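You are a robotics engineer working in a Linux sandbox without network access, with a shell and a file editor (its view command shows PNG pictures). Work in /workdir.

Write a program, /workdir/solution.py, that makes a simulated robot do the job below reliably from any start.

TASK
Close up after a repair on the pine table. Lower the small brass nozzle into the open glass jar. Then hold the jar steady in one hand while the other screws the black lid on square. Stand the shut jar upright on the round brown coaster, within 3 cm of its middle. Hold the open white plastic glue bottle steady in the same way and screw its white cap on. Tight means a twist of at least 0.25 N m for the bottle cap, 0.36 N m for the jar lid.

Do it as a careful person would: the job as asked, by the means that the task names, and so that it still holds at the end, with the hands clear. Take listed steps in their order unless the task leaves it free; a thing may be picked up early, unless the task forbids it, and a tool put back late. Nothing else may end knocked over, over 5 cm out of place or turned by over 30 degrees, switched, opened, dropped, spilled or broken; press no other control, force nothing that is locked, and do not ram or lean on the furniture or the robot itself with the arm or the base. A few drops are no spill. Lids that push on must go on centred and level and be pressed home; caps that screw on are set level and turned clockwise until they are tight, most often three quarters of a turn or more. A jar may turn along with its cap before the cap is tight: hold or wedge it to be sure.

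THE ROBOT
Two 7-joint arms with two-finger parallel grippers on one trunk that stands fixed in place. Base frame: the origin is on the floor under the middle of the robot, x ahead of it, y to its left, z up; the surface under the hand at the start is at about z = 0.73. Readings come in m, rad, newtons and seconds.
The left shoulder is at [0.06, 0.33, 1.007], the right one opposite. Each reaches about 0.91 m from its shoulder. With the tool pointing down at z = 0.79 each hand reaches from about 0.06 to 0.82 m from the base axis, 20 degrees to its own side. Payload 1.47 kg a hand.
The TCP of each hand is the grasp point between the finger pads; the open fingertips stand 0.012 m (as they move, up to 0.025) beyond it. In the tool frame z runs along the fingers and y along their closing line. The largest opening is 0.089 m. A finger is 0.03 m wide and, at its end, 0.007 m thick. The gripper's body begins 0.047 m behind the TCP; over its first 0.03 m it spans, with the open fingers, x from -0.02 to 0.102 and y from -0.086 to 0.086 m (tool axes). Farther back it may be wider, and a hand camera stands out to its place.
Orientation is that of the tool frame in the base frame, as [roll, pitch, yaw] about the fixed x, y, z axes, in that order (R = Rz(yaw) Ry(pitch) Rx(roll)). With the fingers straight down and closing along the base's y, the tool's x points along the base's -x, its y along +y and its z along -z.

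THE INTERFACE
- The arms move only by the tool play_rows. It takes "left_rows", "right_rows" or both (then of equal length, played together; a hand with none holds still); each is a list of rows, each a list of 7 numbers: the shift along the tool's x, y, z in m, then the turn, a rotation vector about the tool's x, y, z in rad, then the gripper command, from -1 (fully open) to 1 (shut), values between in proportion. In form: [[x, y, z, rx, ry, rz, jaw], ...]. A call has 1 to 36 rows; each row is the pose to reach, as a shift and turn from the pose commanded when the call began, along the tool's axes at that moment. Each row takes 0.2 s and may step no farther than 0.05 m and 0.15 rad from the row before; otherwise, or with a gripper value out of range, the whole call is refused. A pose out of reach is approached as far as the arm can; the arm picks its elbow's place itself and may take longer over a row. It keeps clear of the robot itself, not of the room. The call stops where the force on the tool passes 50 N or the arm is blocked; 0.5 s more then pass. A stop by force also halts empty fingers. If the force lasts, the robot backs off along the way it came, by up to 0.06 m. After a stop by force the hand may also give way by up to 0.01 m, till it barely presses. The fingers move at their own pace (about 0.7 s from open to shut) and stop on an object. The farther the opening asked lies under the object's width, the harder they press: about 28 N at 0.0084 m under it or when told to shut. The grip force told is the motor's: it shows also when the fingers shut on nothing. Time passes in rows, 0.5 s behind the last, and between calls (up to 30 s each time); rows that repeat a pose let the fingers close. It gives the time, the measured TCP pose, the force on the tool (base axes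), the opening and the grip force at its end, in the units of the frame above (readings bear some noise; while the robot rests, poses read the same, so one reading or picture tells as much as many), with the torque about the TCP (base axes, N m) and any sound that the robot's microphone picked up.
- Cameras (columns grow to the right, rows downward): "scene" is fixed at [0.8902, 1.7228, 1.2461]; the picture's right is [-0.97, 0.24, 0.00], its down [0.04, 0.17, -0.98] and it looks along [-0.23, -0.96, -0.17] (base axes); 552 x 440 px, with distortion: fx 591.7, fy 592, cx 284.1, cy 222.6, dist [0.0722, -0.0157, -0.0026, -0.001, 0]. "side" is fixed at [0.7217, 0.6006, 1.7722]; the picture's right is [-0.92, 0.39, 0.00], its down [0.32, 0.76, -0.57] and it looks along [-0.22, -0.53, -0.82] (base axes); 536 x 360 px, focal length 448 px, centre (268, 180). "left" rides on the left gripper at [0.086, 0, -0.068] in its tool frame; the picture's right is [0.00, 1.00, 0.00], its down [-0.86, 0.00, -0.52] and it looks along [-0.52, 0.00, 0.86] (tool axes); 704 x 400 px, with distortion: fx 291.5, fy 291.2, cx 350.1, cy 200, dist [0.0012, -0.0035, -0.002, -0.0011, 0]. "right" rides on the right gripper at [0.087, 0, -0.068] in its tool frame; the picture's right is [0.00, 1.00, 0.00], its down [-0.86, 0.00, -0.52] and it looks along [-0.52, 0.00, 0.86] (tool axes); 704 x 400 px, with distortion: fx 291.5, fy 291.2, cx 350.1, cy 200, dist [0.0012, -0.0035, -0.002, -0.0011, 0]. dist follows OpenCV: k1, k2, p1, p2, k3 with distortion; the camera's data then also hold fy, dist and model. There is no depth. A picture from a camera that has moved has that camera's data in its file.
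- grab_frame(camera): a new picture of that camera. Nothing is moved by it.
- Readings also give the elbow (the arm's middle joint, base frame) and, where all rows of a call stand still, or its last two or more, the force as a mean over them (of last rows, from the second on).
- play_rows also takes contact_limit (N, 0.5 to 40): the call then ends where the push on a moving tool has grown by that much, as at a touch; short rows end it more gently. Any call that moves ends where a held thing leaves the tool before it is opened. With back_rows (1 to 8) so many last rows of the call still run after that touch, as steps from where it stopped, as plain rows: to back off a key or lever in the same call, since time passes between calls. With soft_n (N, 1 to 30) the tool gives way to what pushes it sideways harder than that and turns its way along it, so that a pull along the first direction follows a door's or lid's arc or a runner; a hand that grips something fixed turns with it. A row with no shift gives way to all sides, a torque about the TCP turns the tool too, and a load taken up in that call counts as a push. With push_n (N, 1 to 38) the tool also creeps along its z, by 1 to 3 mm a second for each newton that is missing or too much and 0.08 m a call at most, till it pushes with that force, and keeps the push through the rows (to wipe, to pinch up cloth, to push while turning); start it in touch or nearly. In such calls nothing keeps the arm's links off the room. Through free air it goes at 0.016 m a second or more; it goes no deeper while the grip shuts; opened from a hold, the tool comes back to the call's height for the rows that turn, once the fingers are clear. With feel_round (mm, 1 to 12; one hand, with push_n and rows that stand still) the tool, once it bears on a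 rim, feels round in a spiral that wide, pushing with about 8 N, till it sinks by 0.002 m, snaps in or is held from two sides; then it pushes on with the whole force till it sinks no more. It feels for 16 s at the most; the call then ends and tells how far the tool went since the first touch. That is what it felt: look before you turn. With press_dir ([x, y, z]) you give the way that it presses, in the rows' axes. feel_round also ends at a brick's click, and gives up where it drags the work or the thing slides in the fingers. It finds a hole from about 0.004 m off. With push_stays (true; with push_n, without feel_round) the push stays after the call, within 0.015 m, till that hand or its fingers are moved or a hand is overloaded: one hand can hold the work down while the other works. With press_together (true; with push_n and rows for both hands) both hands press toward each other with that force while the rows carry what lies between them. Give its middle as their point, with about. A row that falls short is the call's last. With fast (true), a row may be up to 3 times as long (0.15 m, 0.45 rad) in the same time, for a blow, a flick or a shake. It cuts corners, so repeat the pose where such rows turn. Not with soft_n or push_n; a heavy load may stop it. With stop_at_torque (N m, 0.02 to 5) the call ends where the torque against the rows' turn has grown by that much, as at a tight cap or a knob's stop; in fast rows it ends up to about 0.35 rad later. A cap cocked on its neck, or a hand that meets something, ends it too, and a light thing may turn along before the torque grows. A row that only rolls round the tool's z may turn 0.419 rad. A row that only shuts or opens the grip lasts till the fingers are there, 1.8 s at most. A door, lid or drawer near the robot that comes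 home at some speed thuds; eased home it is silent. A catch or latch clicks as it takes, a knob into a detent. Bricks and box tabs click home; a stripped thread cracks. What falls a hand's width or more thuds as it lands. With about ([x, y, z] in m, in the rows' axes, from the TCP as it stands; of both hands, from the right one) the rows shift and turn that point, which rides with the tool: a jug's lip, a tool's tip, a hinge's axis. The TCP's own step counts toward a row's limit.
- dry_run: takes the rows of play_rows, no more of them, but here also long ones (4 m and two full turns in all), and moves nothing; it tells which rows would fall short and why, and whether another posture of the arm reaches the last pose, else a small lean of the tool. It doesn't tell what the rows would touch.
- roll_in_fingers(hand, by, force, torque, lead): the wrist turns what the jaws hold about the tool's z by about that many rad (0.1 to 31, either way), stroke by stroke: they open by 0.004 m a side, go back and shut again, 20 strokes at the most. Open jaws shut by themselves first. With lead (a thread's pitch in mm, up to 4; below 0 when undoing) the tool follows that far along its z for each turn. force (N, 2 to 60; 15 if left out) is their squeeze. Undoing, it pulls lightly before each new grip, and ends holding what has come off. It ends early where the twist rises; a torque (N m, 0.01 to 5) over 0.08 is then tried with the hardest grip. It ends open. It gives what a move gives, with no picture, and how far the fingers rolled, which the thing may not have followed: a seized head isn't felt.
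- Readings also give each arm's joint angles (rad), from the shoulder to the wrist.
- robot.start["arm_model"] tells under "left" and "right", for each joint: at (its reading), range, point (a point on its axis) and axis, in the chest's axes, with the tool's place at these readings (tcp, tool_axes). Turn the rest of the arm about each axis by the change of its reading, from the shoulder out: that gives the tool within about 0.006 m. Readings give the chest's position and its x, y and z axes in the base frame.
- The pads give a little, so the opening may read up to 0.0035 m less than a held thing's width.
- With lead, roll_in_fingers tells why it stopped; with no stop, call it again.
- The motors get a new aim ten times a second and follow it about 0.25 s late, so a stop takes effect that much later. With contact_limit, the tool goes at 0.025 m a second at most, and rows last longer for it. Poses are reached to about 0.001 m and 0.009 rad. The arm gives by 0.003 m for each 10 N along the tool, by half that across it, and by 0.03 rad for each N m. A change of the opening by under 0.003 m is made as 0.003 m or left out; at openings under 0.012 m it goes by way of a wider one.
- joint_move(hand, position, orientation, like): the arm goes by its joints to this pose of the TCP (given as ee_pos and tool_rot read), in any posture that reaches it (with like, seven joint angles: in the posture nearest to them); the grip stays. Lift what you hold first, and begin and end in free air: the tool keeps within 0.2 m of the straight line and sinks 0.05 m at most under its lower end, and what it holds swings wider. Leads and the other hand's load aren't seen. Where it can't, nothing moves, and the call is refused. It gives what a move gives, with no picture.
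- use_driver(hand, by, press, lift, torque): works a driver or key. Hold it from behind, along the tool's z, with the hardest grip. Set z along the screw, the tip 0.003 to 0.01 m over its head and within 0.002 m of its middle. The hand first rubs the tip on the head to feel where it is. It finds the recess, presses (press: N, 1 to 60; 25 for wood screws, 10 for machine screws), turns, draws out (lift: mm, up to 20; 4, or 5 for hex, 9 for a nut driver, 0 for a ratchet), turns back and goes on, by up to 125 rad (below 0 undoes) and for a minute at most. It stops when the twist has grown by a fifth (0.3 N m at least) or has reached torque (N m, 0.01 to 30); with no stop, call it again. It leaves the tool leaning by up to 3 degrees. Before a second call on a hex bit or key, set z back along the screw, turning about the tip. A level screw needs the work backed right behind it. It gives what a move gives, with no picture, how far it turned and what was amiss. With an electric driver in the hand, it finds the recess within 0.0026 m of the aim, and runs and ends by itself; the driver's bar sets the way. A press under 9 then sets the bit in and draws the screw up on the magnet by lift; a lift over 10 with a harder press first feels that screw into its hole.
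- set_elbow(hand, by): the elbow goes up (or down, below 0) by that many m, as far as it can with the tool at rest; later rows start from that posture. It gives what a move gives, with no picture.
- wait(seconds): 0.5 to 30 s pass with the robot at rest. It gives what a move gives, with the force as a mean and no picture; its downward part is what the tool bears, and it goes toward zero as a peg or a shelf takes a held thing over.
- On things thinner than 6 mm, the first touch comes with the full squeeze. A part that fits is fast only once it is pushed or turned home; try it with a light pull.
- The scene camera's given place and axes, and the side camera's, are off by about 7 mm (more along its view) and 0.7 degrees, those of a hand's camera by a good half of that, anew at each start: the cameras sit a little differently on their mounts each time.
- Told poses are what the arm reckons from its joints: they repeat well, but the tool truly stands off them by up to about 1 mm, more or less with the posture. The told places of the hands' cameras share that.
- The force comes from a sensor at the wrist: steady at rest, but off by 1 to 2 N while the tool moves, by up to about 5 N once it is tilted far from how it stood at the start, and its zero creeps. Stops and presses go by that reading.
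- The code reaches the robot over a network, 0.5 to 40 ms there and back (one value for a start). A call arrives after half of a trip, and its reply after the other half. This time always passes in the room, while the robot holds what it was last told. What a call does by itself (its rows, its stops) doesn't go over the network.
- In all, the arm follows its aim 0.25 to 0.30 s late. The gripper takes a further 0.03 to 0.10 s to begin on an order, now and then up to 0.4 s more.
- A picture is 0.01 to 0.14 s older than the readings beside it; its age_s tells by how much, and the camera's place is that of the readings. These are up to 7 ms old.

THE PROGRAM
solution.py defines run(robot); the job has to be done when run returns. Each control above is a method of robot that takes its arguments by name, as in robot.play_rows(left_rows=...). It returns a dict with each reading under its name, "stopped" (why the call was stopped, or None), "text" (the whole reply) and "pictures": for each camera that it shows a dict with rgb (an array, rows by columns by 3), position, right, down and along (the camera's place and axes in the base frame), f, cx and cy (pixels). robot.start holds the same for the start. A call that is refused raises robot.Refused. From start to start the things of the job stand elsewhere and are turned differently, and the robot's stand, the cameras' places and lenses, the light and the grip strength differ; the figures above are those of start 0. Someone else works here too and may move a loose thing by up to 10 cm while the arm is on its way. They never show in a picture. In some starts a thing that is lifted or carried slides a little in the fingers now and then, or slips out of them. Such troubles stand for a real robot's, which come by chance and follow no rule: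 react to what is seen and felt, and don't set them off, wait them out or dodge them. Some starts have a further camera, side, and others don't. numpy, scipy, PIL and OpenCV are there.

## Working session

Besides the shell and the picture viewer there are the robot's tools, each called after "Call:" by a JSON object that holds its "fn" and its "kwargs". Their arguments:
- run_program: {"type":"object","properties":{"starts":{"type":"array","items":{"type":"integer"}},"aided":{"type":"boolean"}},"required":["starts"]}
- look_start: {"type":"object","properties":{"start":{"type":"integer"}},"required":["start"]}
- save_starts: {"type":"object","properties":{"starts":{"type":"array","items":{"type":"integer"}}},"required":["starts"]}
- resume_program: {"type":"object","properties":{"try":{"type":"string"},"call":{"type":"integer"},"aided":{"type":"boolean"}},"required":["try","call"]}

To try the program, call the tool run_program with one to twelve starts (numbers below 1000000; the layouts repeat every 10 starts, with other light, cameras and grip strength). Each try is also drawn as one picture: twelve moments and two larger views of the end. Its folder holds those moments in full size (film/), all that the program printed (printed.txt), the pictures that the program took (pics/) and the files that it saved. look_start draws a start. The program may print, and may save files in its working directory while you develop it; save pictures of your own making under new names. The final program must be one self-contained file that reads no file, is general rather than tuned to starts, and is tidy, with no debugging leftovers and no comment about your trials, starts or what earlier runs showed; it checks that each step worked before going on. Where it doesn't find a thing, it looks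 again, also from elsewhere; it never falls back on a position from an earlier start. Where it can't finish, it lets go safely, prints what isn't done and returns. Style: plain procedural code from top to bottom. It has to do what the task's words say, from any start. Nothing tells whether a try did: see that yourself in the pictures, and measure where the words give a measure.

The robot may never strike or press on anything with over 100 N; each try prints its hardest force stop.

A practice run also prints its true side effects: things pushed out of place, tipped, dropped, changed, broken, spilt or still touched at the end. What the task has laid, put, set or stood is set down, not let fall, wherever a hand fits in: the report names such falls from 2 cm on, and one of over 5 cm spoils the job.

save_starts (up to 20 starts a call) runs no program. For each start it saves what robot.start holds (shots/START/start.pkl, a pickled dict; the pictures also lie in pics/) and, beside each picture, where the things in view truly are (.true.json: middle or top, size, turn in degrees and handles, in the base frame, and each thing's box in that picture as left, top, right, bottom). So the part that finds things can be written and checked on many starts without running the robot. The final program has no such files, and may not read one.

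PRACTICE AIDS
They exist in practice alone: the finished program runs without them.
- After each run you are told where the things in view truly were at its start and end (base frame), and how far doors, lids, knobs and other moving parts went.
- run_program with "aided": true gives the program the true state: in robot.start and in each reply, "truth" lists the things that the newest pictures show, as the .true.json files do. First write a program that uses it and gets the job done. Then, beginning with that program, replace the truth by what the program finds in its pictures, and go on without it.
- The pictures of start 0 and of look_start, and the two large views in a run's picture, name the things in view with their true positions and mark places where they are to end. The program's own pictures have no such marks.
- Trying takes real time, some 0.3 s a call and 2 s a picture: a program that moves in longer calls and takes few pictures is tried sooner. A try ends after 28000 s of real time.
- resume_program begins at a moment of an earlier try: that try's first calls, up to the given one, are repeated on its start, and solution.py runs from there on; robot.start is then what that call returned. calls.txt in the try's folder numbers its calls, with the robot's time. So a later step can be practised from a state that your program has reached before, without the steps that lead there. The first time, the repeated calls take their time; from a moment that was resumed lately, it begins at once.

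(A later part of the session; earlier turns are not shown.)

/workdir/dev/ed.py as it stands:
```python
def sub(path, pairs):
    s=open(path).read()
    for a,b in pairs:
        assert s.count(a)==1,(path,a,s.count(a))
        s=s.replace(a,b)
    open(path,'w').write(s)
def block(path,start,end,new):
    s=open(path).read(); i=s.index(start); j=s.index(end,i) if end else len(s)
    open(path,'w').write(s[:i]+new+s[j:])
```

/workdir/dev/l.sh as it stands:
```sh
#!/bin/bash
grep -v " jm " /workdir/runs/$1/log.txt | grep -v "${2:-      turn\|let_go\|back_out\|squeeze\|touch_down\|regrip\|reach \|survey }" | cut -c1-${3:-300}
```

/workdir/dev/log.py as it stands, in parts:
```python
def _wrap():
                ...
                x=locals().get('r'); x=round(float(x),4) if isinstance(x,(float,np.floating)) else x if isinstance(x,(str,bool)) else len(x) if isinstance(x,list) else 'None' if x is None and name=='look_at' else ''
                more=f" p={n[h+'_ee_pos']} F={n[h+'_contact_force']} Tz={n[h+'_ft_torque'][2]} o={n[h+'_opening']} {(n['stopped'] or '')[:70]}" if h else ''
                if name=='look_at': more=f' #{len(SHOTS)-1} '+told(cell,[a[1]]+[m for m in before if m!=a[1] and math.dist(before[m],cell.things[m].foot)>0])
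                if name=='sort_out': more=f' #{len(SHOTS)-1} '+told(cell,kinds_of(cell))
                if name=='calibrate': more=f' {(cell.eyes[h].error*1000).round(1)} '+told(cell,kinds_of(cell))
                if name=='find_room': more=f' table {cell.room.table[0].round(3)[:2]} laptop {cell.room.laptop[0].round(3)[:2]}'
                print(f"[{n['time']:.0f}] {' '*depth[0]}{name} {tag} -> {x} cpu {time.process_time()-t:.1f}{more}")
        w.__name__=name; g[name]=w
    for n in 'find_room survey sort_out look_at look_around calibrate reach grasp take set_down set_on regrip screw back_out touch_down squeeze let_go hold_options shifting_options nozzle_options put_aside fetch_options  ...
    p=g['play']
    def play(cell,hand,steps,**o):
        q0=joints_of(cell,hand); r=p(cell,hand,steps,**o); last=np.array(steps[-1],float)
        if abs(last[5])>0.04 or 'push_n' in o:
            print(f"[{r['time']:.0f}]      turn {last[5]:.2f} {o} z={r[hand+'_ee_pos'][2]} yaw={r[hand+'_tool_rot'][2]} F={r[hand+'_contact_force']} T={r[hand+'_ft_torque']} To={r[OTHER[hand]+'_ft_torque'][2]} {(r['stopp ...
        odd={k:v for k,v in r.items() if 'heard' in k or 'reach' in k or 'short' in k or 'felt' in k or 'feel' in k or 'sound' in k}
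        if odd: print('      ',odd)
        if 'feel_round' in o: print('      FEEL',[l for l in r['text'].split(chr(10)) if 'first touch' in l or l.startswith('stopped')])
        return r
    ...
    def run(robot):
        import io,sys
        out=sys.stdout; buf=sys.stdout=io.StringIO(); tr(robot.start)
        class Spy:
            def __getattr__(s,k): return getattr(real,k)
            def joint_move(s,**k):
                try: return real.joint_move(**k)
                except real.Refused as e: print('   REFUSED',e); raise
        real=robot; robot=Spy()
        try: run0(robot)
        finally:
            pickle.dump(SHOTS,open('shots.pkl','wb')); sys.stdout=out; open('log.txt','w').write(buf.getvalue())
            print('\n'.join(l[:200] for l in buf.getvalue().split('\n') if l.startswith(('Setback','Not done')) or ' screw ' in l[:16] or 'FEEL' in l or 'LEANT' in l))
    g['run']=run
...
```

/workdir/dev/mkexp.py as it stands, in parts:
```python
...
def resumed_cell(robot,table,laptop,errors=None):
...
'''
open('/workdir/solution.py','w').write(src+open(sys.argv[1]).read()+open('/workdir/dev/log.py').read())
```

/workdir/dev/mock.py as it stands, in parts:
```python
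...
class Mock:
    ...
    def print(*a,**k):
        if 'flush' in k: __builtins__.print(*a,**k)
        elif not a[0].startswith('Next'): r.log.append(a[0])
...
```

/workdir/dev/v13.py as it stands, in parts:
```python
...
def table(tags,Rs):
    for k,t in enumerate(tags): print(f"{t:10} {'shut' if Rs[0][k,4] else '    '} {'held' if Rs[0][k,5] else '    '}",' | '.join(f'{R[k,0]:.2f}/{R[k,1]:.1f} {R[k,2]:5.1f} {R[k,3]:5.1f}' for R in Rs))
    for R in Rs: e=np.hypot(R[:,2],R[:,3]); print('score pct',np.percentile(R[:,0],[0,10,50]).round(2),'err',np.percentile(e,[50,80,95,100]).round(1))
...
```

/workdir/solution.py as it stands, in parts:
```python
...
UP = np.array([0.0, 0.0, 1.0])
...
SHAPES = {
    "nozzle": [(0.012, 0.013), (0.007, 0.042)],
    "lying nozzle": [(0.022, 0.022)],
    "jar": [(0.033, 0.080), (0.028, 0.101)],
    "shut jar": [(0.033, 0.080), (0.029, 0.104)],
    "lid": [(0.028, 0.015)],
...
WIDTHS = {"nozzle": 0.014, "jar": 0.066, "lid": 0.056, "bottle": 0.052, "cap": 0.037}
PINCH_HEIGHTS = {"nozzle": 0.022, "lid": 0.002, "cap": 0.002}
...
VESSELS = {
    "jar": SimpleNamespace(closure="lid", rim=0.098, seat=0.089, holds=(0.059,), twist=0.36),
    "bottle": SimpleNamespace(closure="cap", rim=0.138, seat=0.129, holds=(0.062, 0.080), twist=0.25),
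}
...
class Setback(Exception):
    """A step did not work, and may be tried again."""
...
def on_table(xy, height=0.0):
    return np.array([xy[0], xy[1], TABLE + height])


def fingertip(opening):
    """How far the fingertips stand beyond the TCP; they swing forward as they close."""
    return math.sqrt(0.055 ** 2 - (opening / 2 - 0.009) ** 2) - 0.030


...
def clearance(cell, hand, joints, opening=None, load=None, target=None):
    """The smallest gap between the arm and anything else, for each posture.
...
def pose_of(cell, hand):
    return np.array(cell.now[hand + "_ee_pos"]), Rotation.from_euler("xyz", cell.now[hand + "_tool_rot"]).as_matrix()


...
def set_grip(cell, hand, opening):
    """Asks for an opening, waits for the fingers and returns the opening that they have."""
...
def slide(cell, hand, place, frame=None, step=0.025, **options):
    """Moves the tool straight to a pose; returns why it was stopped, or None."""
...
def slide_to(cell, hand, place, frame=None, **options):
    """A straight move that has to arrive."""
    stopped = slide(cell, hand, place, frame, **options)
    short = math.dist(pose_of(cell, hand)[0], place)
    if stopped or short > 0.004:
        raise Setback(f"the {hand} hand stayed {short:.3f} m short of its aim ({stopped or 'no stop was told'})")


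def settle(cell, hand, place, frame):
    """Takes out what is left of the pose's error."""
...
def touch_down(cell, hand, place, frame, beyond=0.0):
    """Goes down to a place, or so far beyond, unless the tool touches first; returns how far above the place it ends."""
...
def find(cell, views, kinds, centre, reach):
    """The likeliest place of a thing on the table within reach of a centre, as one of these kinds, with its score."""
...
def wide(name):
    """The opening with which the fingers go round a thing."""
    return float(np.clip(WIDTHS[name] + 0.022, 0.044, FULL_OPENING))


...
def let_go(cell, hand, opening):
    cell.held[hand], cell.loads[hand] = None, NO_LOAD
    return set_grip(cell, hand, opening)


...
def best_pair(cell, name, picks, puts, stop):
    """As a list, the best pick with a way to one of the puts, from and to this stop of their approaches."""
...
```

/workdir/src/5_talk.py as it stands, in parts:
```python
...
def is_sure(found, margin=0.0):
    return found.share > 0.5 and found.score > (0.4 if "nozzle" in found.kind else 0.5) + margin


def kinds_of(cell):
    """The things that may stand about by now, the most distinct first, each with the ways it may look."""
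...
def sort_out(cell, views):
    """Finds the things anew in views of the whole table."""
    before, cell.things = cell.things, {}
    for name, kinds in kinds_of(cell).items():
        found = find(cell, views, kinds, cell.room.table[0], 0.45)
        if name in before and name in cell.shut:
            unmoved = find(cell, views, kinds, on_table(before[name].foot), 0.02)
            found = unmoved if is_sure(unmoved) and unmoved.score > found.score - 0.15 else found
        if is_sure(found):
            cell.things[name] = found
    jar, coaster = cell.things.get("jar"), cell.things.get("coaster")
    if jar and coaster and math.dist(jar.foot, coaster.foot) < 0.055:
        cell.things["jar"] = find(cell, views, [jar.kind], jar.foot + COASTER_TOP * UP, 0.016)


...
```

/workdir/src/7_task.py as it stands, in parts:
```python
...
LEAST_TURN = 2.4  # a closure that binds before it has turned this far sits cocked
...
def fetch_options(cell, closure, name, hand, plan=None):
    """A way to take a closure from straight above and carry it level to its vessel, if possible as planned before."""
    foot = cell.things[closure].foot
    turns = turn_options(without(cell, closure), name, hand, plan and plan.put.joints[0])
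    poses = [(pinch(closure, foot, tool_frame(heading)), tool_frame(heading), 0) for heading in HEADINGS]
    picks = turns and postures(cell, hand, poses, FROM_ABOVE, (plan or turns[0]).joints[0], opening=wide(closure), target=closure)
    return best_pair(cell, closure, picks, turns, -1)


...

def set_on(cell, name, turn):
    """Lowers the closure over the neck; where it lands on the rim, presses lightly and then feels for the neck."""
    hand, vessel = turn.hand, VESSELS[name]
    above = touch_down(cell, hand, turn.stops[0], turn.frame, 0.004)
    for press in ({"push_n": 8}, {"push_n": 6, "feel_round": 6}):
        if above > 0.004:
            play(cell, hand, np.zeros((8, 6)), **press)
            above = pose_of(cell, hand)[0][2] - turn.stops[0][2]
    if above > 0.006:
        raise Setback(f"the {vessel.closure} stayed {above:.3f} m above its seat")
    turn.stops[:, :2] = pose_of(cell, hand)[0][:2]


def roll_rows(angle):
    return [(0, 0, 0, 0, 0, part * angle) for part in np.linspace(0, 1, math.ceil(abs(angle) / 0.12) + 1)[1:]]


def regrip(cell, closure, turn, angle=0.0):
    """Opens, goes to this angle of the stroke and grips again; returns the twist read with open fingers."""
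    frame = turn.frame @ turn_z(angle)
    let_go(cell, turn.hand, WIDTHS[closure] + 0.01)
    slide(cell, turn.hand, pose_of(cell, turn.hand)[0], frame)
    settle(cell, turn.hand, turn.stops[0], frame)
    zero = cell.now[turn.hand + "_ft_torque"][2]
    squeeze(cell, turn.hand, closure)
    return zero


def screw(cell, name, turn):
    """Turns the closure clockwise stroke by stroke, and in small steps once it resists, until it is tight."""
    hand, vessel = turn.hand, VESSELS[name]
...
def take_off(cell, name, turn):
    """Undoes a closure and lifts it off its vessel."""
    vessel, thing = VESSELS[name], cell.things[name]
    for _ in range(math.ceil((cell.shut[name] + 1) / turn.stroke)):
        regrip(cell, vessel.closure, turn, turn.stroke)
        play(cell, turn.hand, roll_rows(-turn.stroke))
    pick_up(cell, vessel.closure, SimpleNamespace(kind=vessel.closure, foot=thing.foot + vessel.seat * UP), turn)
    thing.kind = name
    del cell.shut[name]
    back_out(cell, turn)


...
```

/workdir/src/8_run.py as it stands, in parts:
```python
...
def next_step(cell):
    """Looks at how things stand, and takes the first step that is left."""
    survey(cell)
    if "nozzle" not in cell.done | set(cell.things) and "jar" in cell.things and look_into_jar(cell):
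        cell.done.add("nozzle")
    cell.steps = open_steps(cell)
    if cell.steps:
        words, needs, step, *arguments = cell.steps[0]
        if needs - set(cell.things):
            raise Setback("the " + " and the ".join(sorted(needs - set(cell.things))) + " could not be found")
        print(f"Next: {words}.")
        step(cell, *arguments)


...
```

```bash
cd /workdir && dev/l.sh 024_start10 "let_go\|back_out\|reach \|survey \|fetch_options\|lift_clear\|      turn\|regrip" 260 | sed -n 12,75p
```

```text
Next: lower the nozzle into the jar.
[45]  nozzle_options nozzle -> 1 cpu 1.3
[50]  look_at right nozzle ->  cpu 0.3 #9 nozzle [ 0.3084 -0.0489] s0.64/1.0 err [-1.6 -0.9]
[56]  touch_down right -> 0.0011 cpu 0.0 p=[0.3083, -0.0494, 0.8281] F=[0.0, -0.4, 0.2] Tz=0.0 o=0.0437 
[56]  look_at right nozzle ->  cpu 0.2 #10 nozzle [ 0.3081 -0.0482] s0.65/1.0 err [-1.9 -0.2]
[61]   touch_down right -> 0.0 cpu 0.0 p=[0.3079, -0.0481, 0.777] F=[0.0, -0.3, 0.2] Tz=0.0 o=0.0437 
[62]   squeeze right nozzle ->  cpu 0.0 p=[0.3078, -0.0482, 0.7769] F=[-0.1, -0.3, 0.4] Tz=0.0 o=0.014 
[62]  grasp nozzle ->  cpu 0.0 p=[0.3078, -0.0482, 0.7769] F=[-0.1, -0.3, 0.4] Tz=0.0 o=0.014 
[64] take nozzle ->  cpu 0.0 p=[0.308, -0.0486, 0.8278] F=[0.2, -0.5, -0.3] Tz=0.0 o=0.014 
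Setback: the nozzle slipped out of the right hand.
      TRUE nozzle [0.31, -0.048, 0.751] -> [0.385, -0.066, 0.739] tilt 101
[84]  sort_out  ->  cpu 3.7 #13 lid [0.3898 0.1571] s0.83/1.6 err [-0.2 -1.9]; jar [0.4457 0.035 ] s0.85/1.8 err [-1.3 -1. ]; bottle [0.6528 0.2209] s0.67/0.8 err [-0.2 -0.1]; coaster [ 0.8742 -0.3181] s0.76/1.0 err [-2.8 -2.1]; cap [0.39   0.3586] s0.72/1.0 e
Next: lower the nozzle into the jar.
[90]  nozzle_options nozzle -> 1 cpu 0.8
[101]  look_at right nozzle ->  cpu 0.3 #14 lying nozzle [ 0.3862 -0.0671] s0.51/1.0 err [ 1.2 -1.1]
[108]  touch_down right -> 0.0006 cpu 0.0 p=[0.3622, -0.0565, 0.8116] F=[0.9, 0.1, -1.0] Tz=-0.06 o=0.0437 
[108]  look_at right nozzle ->  cpu 0.2 #15 lying nozzle [ 0.3851 -0.0675] s0.67/1.0 err [ 0.1 -1.5]
[116]   touch_down right -> -0.0002 cpu 0.0 p=[0.3612, -0.0572, 0.7608] F=[0.5, 0.0, -1.4] Tz=-0.03 o=0.0437 
[120]   squeeze right nozzle ->  cpu 0.0 p=[0.3611, -0.0575, 0.7608] F=[0.7, 0.1, -0.9] Tz=-0.03 o=0.0241 
[120]  grasp nozzle ->  cpu 0.0 p=[0.3611, -0.0575, 0.7608] F=[0.7, 0.1, -0.9] Tz=-0.03 o=0.0241 
[121] take nozzle ->  cpu 0.0 p=[0.3607, -0.0572, 0.8112] F=[0.2, 0.1, -1.9] Tz=-0.02 o=0.0241 
      TRUE nozzle [0.385, -0.066, 0.739] -> [0.445, 0.036, 0.901] tilt 149
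[126]  look_at right jar ->  cpu 0.3 #16 jar [0.4472 0.034 ] s0.73/0.8 err [ 0.2 -2. ]
[130]  touch_down right -> 0.0005 cpu 0.0 p=[0.4461, 0.0349, 0.9015] F=[0.4, -0.4, 0.1] Tz=0.0 o=0.0241 
      TRUE nozzle [0.445, 0.036, 0.901] -> [0.447, 0.034, 0.867] tilt 148
[130]  look_at right jar ->  cpu 0.3 #17 jar [0.4465 0.0353] s0.67/0.6 err [-0.5 -0.7]
[138] touch_down right -> 0.0007 cpu 0.0 p=[0.4464, 0.0358, 0.8537] F=[0.1, -0.1, 1.5] Tz=0.0 o=0.0241 
      TRUE nozzle [0.447, 0.034, 0.867] -> [0.445, 0.034, 0.743] tilt 101
[162]  sort_out  ->  cpu 5.1 #20 lid [0.3898 0.1573] s0.82/1.6 err [-0.2 -1.7]; jar [0.4463 0.0351] s0.86/2.0 err [-0.7 -0.9]; bottle [0.6531 0.221 ] s0.73/1.3 err [0.1 0. ]; coaster [ 0.875  -0.3162] s0.76/1.0 err [-2.  -0.2]; cap [0.3902 0.3586] s0.71/1.0 er
Next: screw the lid on the jar.
[174]  hold_options jar -> 4 cpu 8.2
[187]  look_at right jar ->  cpu 0.2 #21 jar [0.4438 0.0366] s0.75/0.9 err [-3.2  0.6]
[192]  touch_down right -> -0.0006 cpu 0.0 p=[0.4483, 0.0295, 0.8291] F=[-1.6, -1.0, -0.2] Tz=-0.3 o=0.0889 
[192]  look_at right jar ->  cpu 0.2 #22 jar [0.444  0.0368] s0.76/0.9 err [-3.   0.8]
[198]  touch_down right -> -0.0005 cpu 0.0 p=[0.4477, 0.0301, 0.7892] F=[-1.5, -1.1, -0.5] Tz=-0.29 o=0.0889 
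[202]  squeeze right jar ->  cpu 0.0 p=[0.4478, 0.0297, 0.7889] F=[-0.9, -1.3, -0.4] Tz=-0.23 o=0.0651 
[202] grasp jar ->  cpu 0.0 p=[0.4478, 0.0297, 0.7889] F=[-0.9, -1.3, -0.4] Tz=-0.23 o=0.0651 
[209]  look_at left lid ->  cpu 0.4 #23 lid [0.3897 0.1598] s0.76/1.0 err [-0.3  0.8]
[215]  touch_down left -> 0.0009 cpu 0.0 p=[0.3896, 0.1595, 0.8045] F=[0.3, -0.2, 0.2] Tz=0.01 o=0.078 
[215]  look_at left lid ->  cpu 0.3 #24 lid [0.3898 0.1601] s0.76/1.0 err [-0.2  1.1]
[222]   touch_down left -> -0.0004 cpu 0.0 p=[0.3891, 0.1606, 0.7532] F=[0.4, 0.0, 0.3] Tz=0.0 o=0.078 
[226]   squeeze left lid ->  cpu 0.0 p=[0.3899, 0.16, 0.7535] F=[0.1, -0.1, 0.3] Tz=0.0 o=0.056 
[226]  grasp lid ->  cpu 0.0 p=[0.3899, 0.16, 0.7535] F=[0.1, -0.1, 0.3] Tz=0.0 o=0.056 
[228] take lid ->  cpu 0.0 p=[0.389, 0.161, 0.8039] F=[0.0, 0.0, 0.4] Tz=0.0 o=0.056 
      TRUE lid [0.39, 0.159, 0.737] -> [0.445, 0.035, 0.902] tilt 0
[233]  look_at left jar ->  cpu 0.3 #25 jar [0.4445 0.0336] s0.67/0.8 err [-0.5 -1.4]
[242]  touch_down left -> 0.0085 cpu 0.0 p=[0.4447, 0.034, 0.8511] F=[0.1, -0.3, 0.4] Tz=-0.01 o=0.0556 stopped in row 3 (left hand): the force on the tool changed by as much
      FEEL ['the left tool went since the first touch: [0.0015, 0.0032, -0.0013]', 'stopped in row 8 (left hand): it sank and bears again, or is held from two sides; the commanded pose is now the measured one']
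[250] set_on jar -> !! cpu 0.0 p=[0.4476, 0.0362, 0.8495] F=[0.0, -0.2, -0.3] Tz=0.0 o=0.0556 stopped in row 8 (left hand): it sank and bears again, or is held from
Setback: the lid stayed 0.007 m above its seat.
[261]   touch_down left -> 0.0018 cpu 0.0 p=[0.4397, 0.1993, 0.7554] F=[-0.2, -0.3, -0.4] Tz=0.0 o=0.0556 stopped in row 6 (left hand): the force on the tool changed by as much
[262]  set_down lid ->  cpu 0.0 p=[0.44, 0.1996, 0.7555] F=[0.3, 0.0, 0.3] Tz=-0.01 o=0.0679 
[263] put_aside left ->  cpu 0.5 p=[0.4396, 0.2004, 0.8029] F=[-0.2, 0.1, 0.0] Tz=-0.01 o=0.0679 
      TRUE lid [0.445, 0.035, 0.902] -> [0.441, 0.198, 0.737] tilt 0
[297]  sort_out  ->  cpu 5.9 #28 lid [0.4402 0.1945] s0.85/2.0 err [-0.8 -3.5]; jar [0.4457 0.0339] s0.86/2.0 err [-1.3 -1.1]; bottle [0.6532 0.2208] s0.72/1.3 err [ 0.2 -0.2]; coaster [ 0.8737 -0.3166] s0.76/1.0 err [-3.3 -0.6]; cap [0.3903 0.3588] s0.71/1.0 
Next: screw the lid on the jar.
[308]  hold_options jar -> 4 cpu 7.7
[320]  look_at right jar ->  cpu 0.2 #29 jar [0.4436 0.0356] s0.77/1.0 err [-3.4  0.6]
[324]  touch_down right -> -0.0005 cpu 0.0 p=[0.4472, 0.0282, 0.8292] F=[-1.4, -1.5, -0.5] Tz=-0.3 o=0.0889 
[324]  look_at right jar ->  cpu 0.2 #30 jar [0.4437 0.0362] s0.77/1.0 err [-3.3  1.2]
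[331]  touch_down right -> 0.0003 cpu 0.0 p=[0.4477, 0.03, 0.79] F=[-1.2, -1.2, -0.6] Tz=-0.26 o=0.0889 
[335]  squeeze right jar ->  cpu 0.0 p=[0.4476, 0.029, 0.7897] F=[-1.0, -0.9, -0.4] Tz=-0.29 o=0.0651 
[335] grasp jar ->  cpu 0.0 p=[0.4476, 0.029, 0.7897] F=[-1.0, -0.9, -0.4] Tz=-0.29 o=0.0651 
[343]  look_at left lid ->  cpu 0.2 #31 lid [0.441  0.1969] s0.69/1.0 err [-0.  -1.1]
```

```bash
cd /workdir && sed -n 185,215p runs/024_start17/log.txt | cut -c1-220; cat > /tmp/body.py <<'E'
def run(robot):
    cell=resumed_cell(robot,(0.653,-0.019),(0.707,-0.039))
    h='right'; cell.grips[h]=0.0
    def tell(tag):
        r=robot.grab_frame(camera=h); r2=robot.grab_frame(camera='left')
        t={x['name']:x for x in r2.get('truth',[])+r.get('truth',[])}
        n=cell.now
        print('Setback',tag,n[h+'_ee_pos'],n[h+'_contact_force'],n[h+'_ft_torque'],n[h+'_opening'],n[h+'_gripper_force'],[(t[k]['centre'],t[k]['tilt'],t[k]['foot_top_z']) for k in ('jar lid',) if k in t],(n.get('stopped') or '')[:20])
    here,tool=pose_of(cell,h)
    tell('start')
    stop=np.array([0.4192,-0.2275,0.8426])
    slide_to(cell,h,stop+0.015*UP,tool,contact_limit=8); tell('stop1')
    settle(cell,h,stop+0.015*UP,tool); tell('settled')
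    for z in (0.011,0.008,0.005,0.002,-0.001,-0.004):
        slide(cell,h,stop+z*UP,tool,step=0.002,contact_limit=4); tell(z)
E
python dev/mkexp.py /tmp/body.py; sed -i 's/print(.\\n..join(l\[:200\]/print("\\n".join(l[:260]/' solution.py; python -c "import ast;ast.parse(open('solution.py').read())"
```

```text
[273] reach lid fetch_options jar right ->  cpu 2.0 p=[0.5609, -0.3414, 0.8031] F=[0.0, -0.1, -0.5] Tz=0.01 o=0.0775 
[276]   touch_down right -> 0.0004 cpu 0.0 p=[0.5605, -0.3415, 0.754] F=[0.0, -0.2, -0.5] Tz=0.01 o=0.0775 
[280]   squeeze right lid ->  cpu 0.0 p=[0.5616, -0.3416, 0.7543] F=[0.0, 0.1, -0.2] Tz=0.01 o=0.0551 
[280]  grasp lid ->  cpu 0.0 p=[0.5616, -0.3416, 0.7543] F=[0.0, 0.1, -0.2] Tz=0.01 o=0.0551 
[281] take lid ->  cpu 0.0 p=[0.5601, -0.3423, 0.8033] F=[0.0, -0.2, -0.5] Tz=0.0 o=0.0551 
[283] back_out  ->  cpu 0.0 p=[0.5597, -0.3426, 0.8934] F=[0.0, -0.1, -0.5] Tz=0.0 o=0.0551 
[285]        jm right move 0.32 off 0.02 dt 1.7 p=[0.4874, -0.2872, 0.9107]
[286]        jm right move 0.34 off 0.01 dt 1.3 p=[0.4187, -0.2292, 0.9178]
      TRUE lid [0.56, -0.342, 0.737] -> [0.419, -0.228, 0.908] tilt 1
[286]  look_at right jar ->  cpu 0.2 #25 jar [ 0.4192 -0.2275] s0.59/0.8 err [0.2 0.5]
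[292] reach jar turn_options right ->  cpu 0.8 p=[0.4201, -0.228, 0.8572] F=[0.1, -0.1, -0.3] Tz=0.01 o=0.0547 
[294]  touch_down right -> -0.0029 cpu 0.0 p=[0.4189, -0.2273, 0.8397] F=[-0.3, 0.1, 1.3] Tz=0.0 o=0.0547 
[294] set_on jar ->  cpu 0.0 p=[0.4189, -0.2273, 0.8397] F=[-0.3, 0.1, 1.3] Tz=0.0 o=0.0547 
[296]   let_go right -> 0.0661 cpu 0.0 p=[0.4189, -0.2273, 0.8389] F=[-0.1, -0.2, -0.1] Tz=0.0 o=0.0661 
[300]   squeeze right lid ->  cpu 0.0 p=[0.4184, -0.2287, 0.8424] F=[-2.4, -2.4, 1.4] Tz=0.02 o=0.0574 
[300]  regrip lid -> 0.0 cpu 0.0 p=[0.4184, -0.2287, 0.8424] F=[-2.4, -2.4, 1.4] Tz=0.02 o=0.0574 
[304]      turn 1.72 {'push_n': 4, 'stop_at_torque': 0.14} z=0.8414 yaw=-2.176 F=[-0.5, 0.2, 0.4] T=[0.02, 0.0, 0.01] To=0.06 stopped in row 11 (right hand): the torque grew by the amount asked; the command
[305]      turn 0.05 {} z=0.8413 yaw=-2.22 F=[-0.6, 0.2, -0.2] T=[0.03, 0.01, 0.02] To=0.04 
[306]      turn 0.05 {} z=0.8414 yaw=-2.269 F=[-1.0, 0.3, 0.0] T=[0.04, 0.04, 0.02] To=0.07 
[306]      turn 0.05 {} z=0.8414 yaw=-2.32 F=[-2.4, 0.8, 0.6] T=[0.07, 0.07, 0.05] To=0.06 
[308]      turn 0.05 {} z=0.8414 yaw=-2.368 F=[-1.9, 1.8, -0.4] T=[0.02, 0.01, 0.02] To=0.03 
[309]      turn 0.40 {'push_n': 4, 'stop_at_torque': 0.14} z=0.841 yaw=-2.763 F=[-5.5, 3.5, 6.3] T=[0.13, 0.14, 0.11] To=-0.03 
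[311]   let_go right -> 0.0657 cpu 0.0 p=[0.4164, -0.2261, 0.8411] F=[0.1, 0.1, -0.4] Tz=0.02 o=0.0657 
[315]      turn -1.71 {} z=0.8388 yaw=-1.06 F=[0.1, 0.1, -0.4] T=[-0.01, 0.01, -0.01] To=0.02 
[318]   squeeze right lid -> !! cpu 0.0 p=[0.4196, -0.2272, 0.8428] F=[2.9, 0.2, -0.6] Tz=0.08 o=0.0486 
[318]  regrip lid -> !! cpu 0.0 p=[0.4196, -0.2272, 0.8428] F=[2.9, 0.2, -0.6] Tz=0.08 o=0.0486 
[318] screw jar -> !! cpu 0.1 p=[0.4196, -0.2272, 0.8428] F=[2.9, 0.2, -0.6] Tz=0.08 o=0.0486 
Setback: the right hand shut to 0.049 m, which is not the lid's width.
[320] let_go right -> 0.0604 cpu 0.0 p=[0.4191, -0.2272, 0.8423] F=[0.2, 0.0, -0.3] Tz=0.01 o=0.0604 
[324] lift_clear right ->  cpu 0.0 p=[0.4187, -0.2274, 0.9204] F=[0.0, 0.0, -0.4] Tz=0.0 o=0.0604 
[325] let_go left -> 0.0771 cpu 0.0 p=[0.4231, -0.2193, 0.7907] F=[-0.4, -0.2, -0.6] Tz=0.04 o=0.0771 
```

Call:
{"fn": "resume_program", "kwargs": {"try": "024_start17", "call": 162, "aided": true}}

```text
start 17: the program ran to its end; ended at 295 s after 25 calls; force stops 0; side effects: fitting jar is still touched; fitting jar/cap is still touched; picture: runs/025_start17/film.png
truly, at the start (base frame, m): spray nozzle middle [0.364, -0.121, 0.751], turned -97.0 degrees; jar of fittings middle [0.419, -0.228, 0.779], turned -17.0 degrees; coaster middle [0.875, -0.418, 0.734], turned -88.0 degrees; wood glue bottle middle [0.483, 0.278, 0.799], turned -30.0 degrees; jar lid middle [0.39, 0.08, 0.737], turned -90.0 degrees; bottle cap middle [0.39, 0.28, 0.738], turned -90.0 degrees
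truly, at the end (base frame, m): jar of fittings middle [0.419, -0.228, 0.779], turned -16.0 degrees; coaster middle [0.875, -0.418, 0.734], turned -88.0 degrees; wood glue bottle middle [0.483, 0.278, 0.799], turned -30.0 degrees; jar lid middle [0.419, -0.226, 0.835], turned -138.0 degrees; laptop middle [0.705, -0.037, 0.738], turned -89.0 degrees; laptop space bar middle [0.677, 0.002, 0.747], slid to -0.0 (shut 0.0, open 0.002)
truly, parts that move: laptop z key slides from 0 (shut) to 2 (open) mm: -0 at the start, -0 to -0 on the way, -0 at the end; laptop x key slides from 0 (shut) to 2 (open) mm: -0 at the start, -0 to -0 on the way, -0 at the end; laptop a key slides from 0 (shut) to 2 (open) mm: -0 at the start, -0 to -0 on the way, -0 at the end; laptop c key slides from 0 (shut) to 2 (open) mm: -0 at the start, -0 to -0 on the way, -0 at the end; laptop s key slides from 0 (shut) to 2 (open) mm: -0 at the start, -0 to -0 on the way, -0 at the end; laptop q key slides from 0 (shut) to 2 (open) mm: -0 at the start, -0 to -0 on the way, -0 at the end; laptop v key slides from 0 (shut) to 2 (open) mm: -0 at the start, -0 to -0 on the way, -0 at the end; laptop d key slides from 0 (shut) to 2 (open) mm: -0 at the start, -0 to -0 on the way, -0 at the end
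Setback start [0.4184, -0.229, 0.9178] [-0.2, 0.1, -0.5] [-0.01, -0.04, -0.01] 0.0551 26.8 [([0.419, -0.228, 0.908], 1, [0.899, 0.916])] 
Setback stop1 [0.4192, -0.2275, 0.8573] [0.0, -0.1, -0.5] [0.02, 0.0, 0.01] 0.0551 26.7 [([0.419, -0.227, 0.847], 1, [0.839, 0.855])] 
Setback settled [0.4192, -0.2275, 0.8573] [0.0, -0.1, -0.5] [0.02, 0.0, 0.01] 0.0551 26.7 [([0.419, -0.227, 0.847], 1, [0.839, 0.855])] 
Setback 0.011 [0.4194, -0.2274, 0.854] [0.0, 0.0, -0.4] [0.0, 0.01, 0.02] 0.0551 26.4 [([0.419, -0.227, 0.844], 1, [0.836, 0.852])] 
Setback 0.008 [0.4196, -0.2276, 0.8502] [0.0, 0.0, -0.4] [-0.01, 0.0, 0.0] 0.0551 26.0 [([0.419, -0.227, 0.84], 1, [0.832, 0.848])] 
Setback 0.005 [0.4192, -0.2276, 0.8481] [0.1, -0.2, -0.3] [0.03, 0.01, 0.02] 0.0547 25.8 [([0.419, -0.227, 0.843], 2, [0.835, 0.852])] 
Setback 0.002 [0.4192, -0.2274, 0.8444] [0.2, -0.1, -0.3] [0.02, 0.03, 0.0] 0.0547 26.4 [([0.419, -0.227, 0.84], 2, [0.831, 0.848])] 
Setback -0.001 [0.4189, -0.2274, 0.8409] [-0.1, 0.0, -0.3] [-0.01, -0.01, 0.0] 0.0547 26.3 [([0.419, -0.227, 0.836], 2, [0.828, 0.845])] 
Setback -0.004 [0.4195, -0.2274, 0.8399] [0.2, -0.4, 1.0] [-0.02, 0.07, 0.01] 0.0547 26.5 [([0.419, -0.226, 0.835], 2, [0.827, 0.844])]
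```

```bash
cd /workdir && python - <<'E'
import sys; sys.path.insert(0,'dev')
from ed import sub, block
block('src/7_task.py','def set_on','def roll_rows','''def set_on(cell, name, turn):
    """Lowers the closure until it bears and presses lightly; where it isn't at its seat then, feels for the neck."""
    hand, seat = turn.hand, turn.stops[0]
    touch_down(cell, hand, seat, turn.frame, 0.009)
    play(cell, hand, np.zeros((8, 6)), push_n=8)
    if not -0.002 < pose_of(cell, hand)[0][2] - seat[2] < 0.003:
        play(cell, hand, np.zeros((8, 6)), push_n=6, feel_round=6)
    here = pose_of(cell, hand)[0]
    if here[2] > seat[2] + 0.006:
        raise Setback(f"the {VESSELS[name].closure} stayed {here[2] - seat[2]:.3f} m above its seat")
    turn.stops[:, :2] = here[:2]
    cell.things[name].kind, cell.shut[name] = "shut " + name, 0.0


def height_over_seat(cell, closure, turn):
    """Lets go of the closure and touches its top with shut fingers, since it may have slid while it was held."""
    hand, width = turn.hand, WIDTHS[closure]
    top = turn.stops[0] + (SHAPES[closure][0][1] - PINCH_HEIGHTS[closure] + fingertip(0) - fingertip(width)) * UP
    let_go(cell, hand, width + 0.01)
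    slide(cell, hand, top + 0.016 * UP, turn.frame)
    set_grip(cell, hand, 0.0)
    height = touch_down(cell, hand, top, turn.frame, 0.004)
    slide(cell, hand, top + (height + 0.005) * UP, turn.frame)
    set_grip(cell, hand, width + 0.01)
    if touch_down(cell, hand, turn.stops[0], turn.frame) > 0.004:
        raise Setback(f"the {hand} hand met something on its way round the {closure}")
    return height


''')
sub('src/7_task.py',[('''    """Undoes a closure and lifts it off its vessel."""
    vessel, thing = VESSELS[name], cell.things[name]
    for _ in range(math.ceil((cell.shut[name] + 1) / turn.stroke)):
        regrip(cell, vessel.closure, turn, turn.stroke)
        play(cell, turn.hand, roll_rows(-turn.stroke))
''','''    """Undoes a closure by more than it was turned, and lifts it off its vessel."""
    vessel, thing = VESSELS[name], cell.things[name]
    for _ in range(math.ceil(1.5 * cell.shut[name] / turn.stroke)):
        regrip(cell, vessel.closure, turn, turn.stroke)
        play(cell, turn.hand, roll_rows(-turn.stroke))
    regrip(cell, vessel.closure, turn)
'''),
('''        set_on(cell, name, turn)
        cell.things[name].kind, cell.shut[name] = "shut " + name, 0.0
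    screw(cell, name, turn)
    if cell.shut[name] < LEAST_TURN:
''','''        set_on(cell, name, turn)
    if height_over_seat(cell, closure, turn) < 0.003:
        screw(cell, name, turn)
    if cell.shut[name] < LEAST_TURN:
'''),
('''    return best_pair(cell, closure, picks, turns, -1)
''','''    options = best_pair(cell, closure, picks, turns, -1)
    if not options and plan and math.dist(plan.stops[0, :2], foot[:2]) < 0.01:
        plan.stops[:, :2] += foot[:2] - plan.stops[0, :2]
        return [plan] if clearance(cell, hand, plan.joints, opening=wide(closure), target=closure).min() > 0 else []
    return options
''')])
sub('src/5_talk.py',[('''    before, cell.things = cell.things, {}
    for name, kinds in kinds_of(cell).items():
        found = find(cell, views, kinds, cell.room.table[0], 0.45)
''','''    before, cell.things, middle = cell.things, {}, cell.room.table[0]
    for name in list(cell.shut):
        closure = VESSELS[name].closure
        if closure not in cell.done and is_sure(find(cell, views, [closure], middle, 0.45), 0.1):
            del cell.shut[name]
    for name, kinds in kinds_of(cell).items():
        found = find(cell, views, kinds, middle, 0.45)
''')])
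sub('src/8_run.py',[('''        if needs - set(cell.things):
            raise Setback("the " + " and the ".join(sorted(needs - set(cell.things))) + " could not be found")
''','''        missing = needs - set(cell.things)
        for name, vessel in VESSELS.items():
            if vessel.closure in missing:  # it may sit on its vessel, which a touch will tell
                cell.shut[name] = 0.0
        if missing:
            raise Setback("the " + " and the ".join(sorted(missing)) + " could not be found")
''')])
sub('dev/log.py',[("look_into_jar lift_clear","look_into_jar height_over_seat lift_clear"),("or 'FEEL' in l or","or ' height_over_seat' in l or")])
E
cat > /tmp/body.py <<'E'
def run(robot):
    cell=resumed_cell(robot,(0.653,-0.019),(0.707,-0.039))
    h='right'; cell.grips[h]=0.0; cell.held[h]='lid'
    def tell(tag):
        r=robot.grab_frame(camera=h); r2=robot.grab_frame(camera='left')
        t={x['name']:x for x in r2.get('truth',[])+r.get('truth',[])}
        n=cell.now
        print('Setback',tag,n[h+'_ee_pos'],n[h+'_contact_force'],n[h+'_opening'],[(t[k]['centre'],t[k]['tilt'],t[k]['foot_top_z']) for k in ('jar lid',) if k in t],(n.get('stopped') or '')[:20])
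    here,tool=pose_of(cell,h)
    cell.things['jar']=SimpleNamespace(kind='jar',foot=on_table((0.4192,-0.2275)),turn=0)
    stop=np.array([0.4192,-0.2275,0.8426])
    turn=SimpleNamespace(hand=h,frame=tool,stops=stop+np.array([0,.015,.075])[:,None]*UP,stroke=1.72)
    slide_to(cell,h,turn.stops[1],tool,contact_limit=8); settle(cell,h,turn.stops[1],tool)
    set_on(cell,'jar',turn); tell('set on')
    print('Setback height',height_over_seat(cell,'lid',turn)); tell('felt')
    screw(cell,'jar',turn); tell('tight'); print('Setback turned',cell.shut)
    print('Setback height',height_over_seat(cell,'lid',turn)); tell('felt')
    take_off(cell,'jar',turn); tell('off')
E
python dev/mkexp.py /tmp/body.py; python -c "import ast;ast.parse(open('solution.py').read())"
```

```text
(no output)
```

Call:
{"fn": "resume_program", "kwargs": {"try": "024_start17", "call": 162, "aided": true}}

```text
start 17: the program ran to its end; ended at 421 s after 93 calls; force stops 0; side effects: fitting jar is still touched; fitting jar/cap is still touched; picture: runs/026_start17/film.png
truly, at the start (base frame, m): spray nozzle middle [0.364, -0.121, 0.751], turned -97.0 degrees; jar of fittings middle [0.419, -0.228, 0.779], turned -17.0 degrees; coaster middle [0.875, -0.418, 0.734], turned -88.0 degrees; wood glue bottle middle [0.483, 0.278, 0.799], turned -30.0 degrees; jar lid middle [0.39, 0.08, 0.737], turned -90.0 degrees; bottle cap middle [0.39, 0.28, 0.738], turned -90.0 degrees
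truly, at the end (base frame, m): jar of fittings middle [0.42, -0.228, 0.779], turned -17.0 degrees; coaster middle [0.875, -0.418, 0.734], turned -88.0 degrees; wood glue bottle middle [0.483, 0.278, 0.799], turned -30.0 degrees; jar lid middle [0.42, -0.227, 0.903], turned -1.0 degrees; laptop middle [0.705, -0.037, 0.738], turned -89.0 degrees; laptop space bar middle [0.677, 0.002, 0.747], slid to -0.0 (shut 0.0, open 0.002); laptop n key middle [0.696, -0.007, 0.747], slid to -0.0 (shut 0.0, open 0.002); laptop b key middle [0.696, 0.012, 0.747], slid to -0.0 (shut 0.0, open 0.002); laptop v key middle [0.696, 0.031, 0.747], slid to -0.0 (shut 0.0, open 0.002); laptop c key middle [0.695, 0.05, 0.747], slid to -0.0 (shut 0.0, open 0.002); laptop x key middle [0.695, 0.069, 0.747], slid to -0.0 (shut 0.0, open 0.002); laptop z key middle [0.695, 0.088, 0.747], slid to -0.0 (shut 0.0, open 0.002)
truly, parts that move: laptop space bar slides from 0 (shut) to 2 (open) mm: -0 at the start, -0 to -0 on the way, -0 at the end; laptop v key slides from 0 (shut) to 2 (open) mm: -0 at the start, -0 to -0 on the way, -0 at the end; laptop c key slides from 0 (shut) to 2 (open) mm: -0 at the start, -0 to -0 on the way, -0 at the end; laptop x key slides from 0 (shut) to 2 (open) mm: -0 at the start, -0 to -0 on the way, -0 at the end; laptop z key slides from 0 (shut) to 2 (open) mm: -0 at the start, -0 to -0 on the way, -0 at the end; laptop power button slides from 0 (shut) to 2 (open) mm: -0 at the start, -0 to -0 on the way, -0 at the end; laptop n key slides from 0 (shut) to 2 (open) mm: -0 at the start, -0 to -0 on the way, -0 at the end; laptop b key slides from 0 (shut) to 2 (open) mm: -0 at the start, -0 to -0 on the way, -0 at the end
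Setback set on [0.4198, -0.2272, 0.8455] [-3.4, -0.7, 8.3] 0.0551 [([0.42, -0.227, 0.835], 1, [0.827, 0.844])] 
[307] height_over_seat lid -> 0.0002 cpu 0.0 p=[0.4197, -0.2269, 0.8419] F=[-0.1, 0.0, -0.4] Tz=0.0 o=0.0661 
Setback height 0.00015531173725369385
Setback felt [0.4197, -0.2269, 0.8419] [-0.1, 0.0, -0.4] 0.0661 [([0.419, -0.228, 0.827], 0, [0.819, 0.835])] 
[349] screw jar ->  cpu 0.1 p=[0.418, -0.2274, 0.8419] F=[-0.3, -0.3, -0.3] Tz=0.5 o=0.0559 
Setback tight [0.418, -0.2274, 0.8419] [-0.3, -0.3, -0.3] 0.0559 [([0.419, -0.227, 0.824], 0, [0.817, 0.832])] 
Setback turned {'jar': np.float64(4.5249902257313535)}
[363] height_over_seat lid -> -0.0027 cpu 0.0 p=[0.4199, -0.2262, 0.8435] F=[-0.1, -0.1, -0.4] Tz=0.01 o=0.0661 
Setback height -0.00274468826274632
Setback felt [0.4199, -0.2262, 0.8435] [-0.1, -0.1, -0.4] 0.0661 [([0.42, -0.227, 0.824], 0, [0.817, 0.832])] 
Setback off [0.4199, -0.2274, 0.9184] [-0.2, -0.1, -0.5] 0.0555 [([0.42, -0.227, 0.903], 0, [0.896, 0.911])]
```

```bash
cd /workdir; ls; wc -l src/*; cat build.sh; ls runs | tail -8
```

```text
build.sh
dev
pics
runs
shots
solution.py
src
start0
   84 src/1_head.py
  186 src/2_kin.py
  169 src/3_plan.py
  167 src/4_move.py
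  225 src/5_see.py
  197 src/5_talk.py
  227 src/6_handle.py
  264 src/7_task.py
   81 src/8_run.py
 1600 total
#!/bin/bash
cd /workdir
case $1 in
log) cat src/[1-8]*.py dev/log.py > solution.py;;
*) cat src/[1-8]*.py > solution.py;;
esac
python -c "import ast;ast.parse(open('solution.py').read())"
024_start14
024_start15
024_start16
024_start17
024_start18
024_start19
025_start17
026_start17
```

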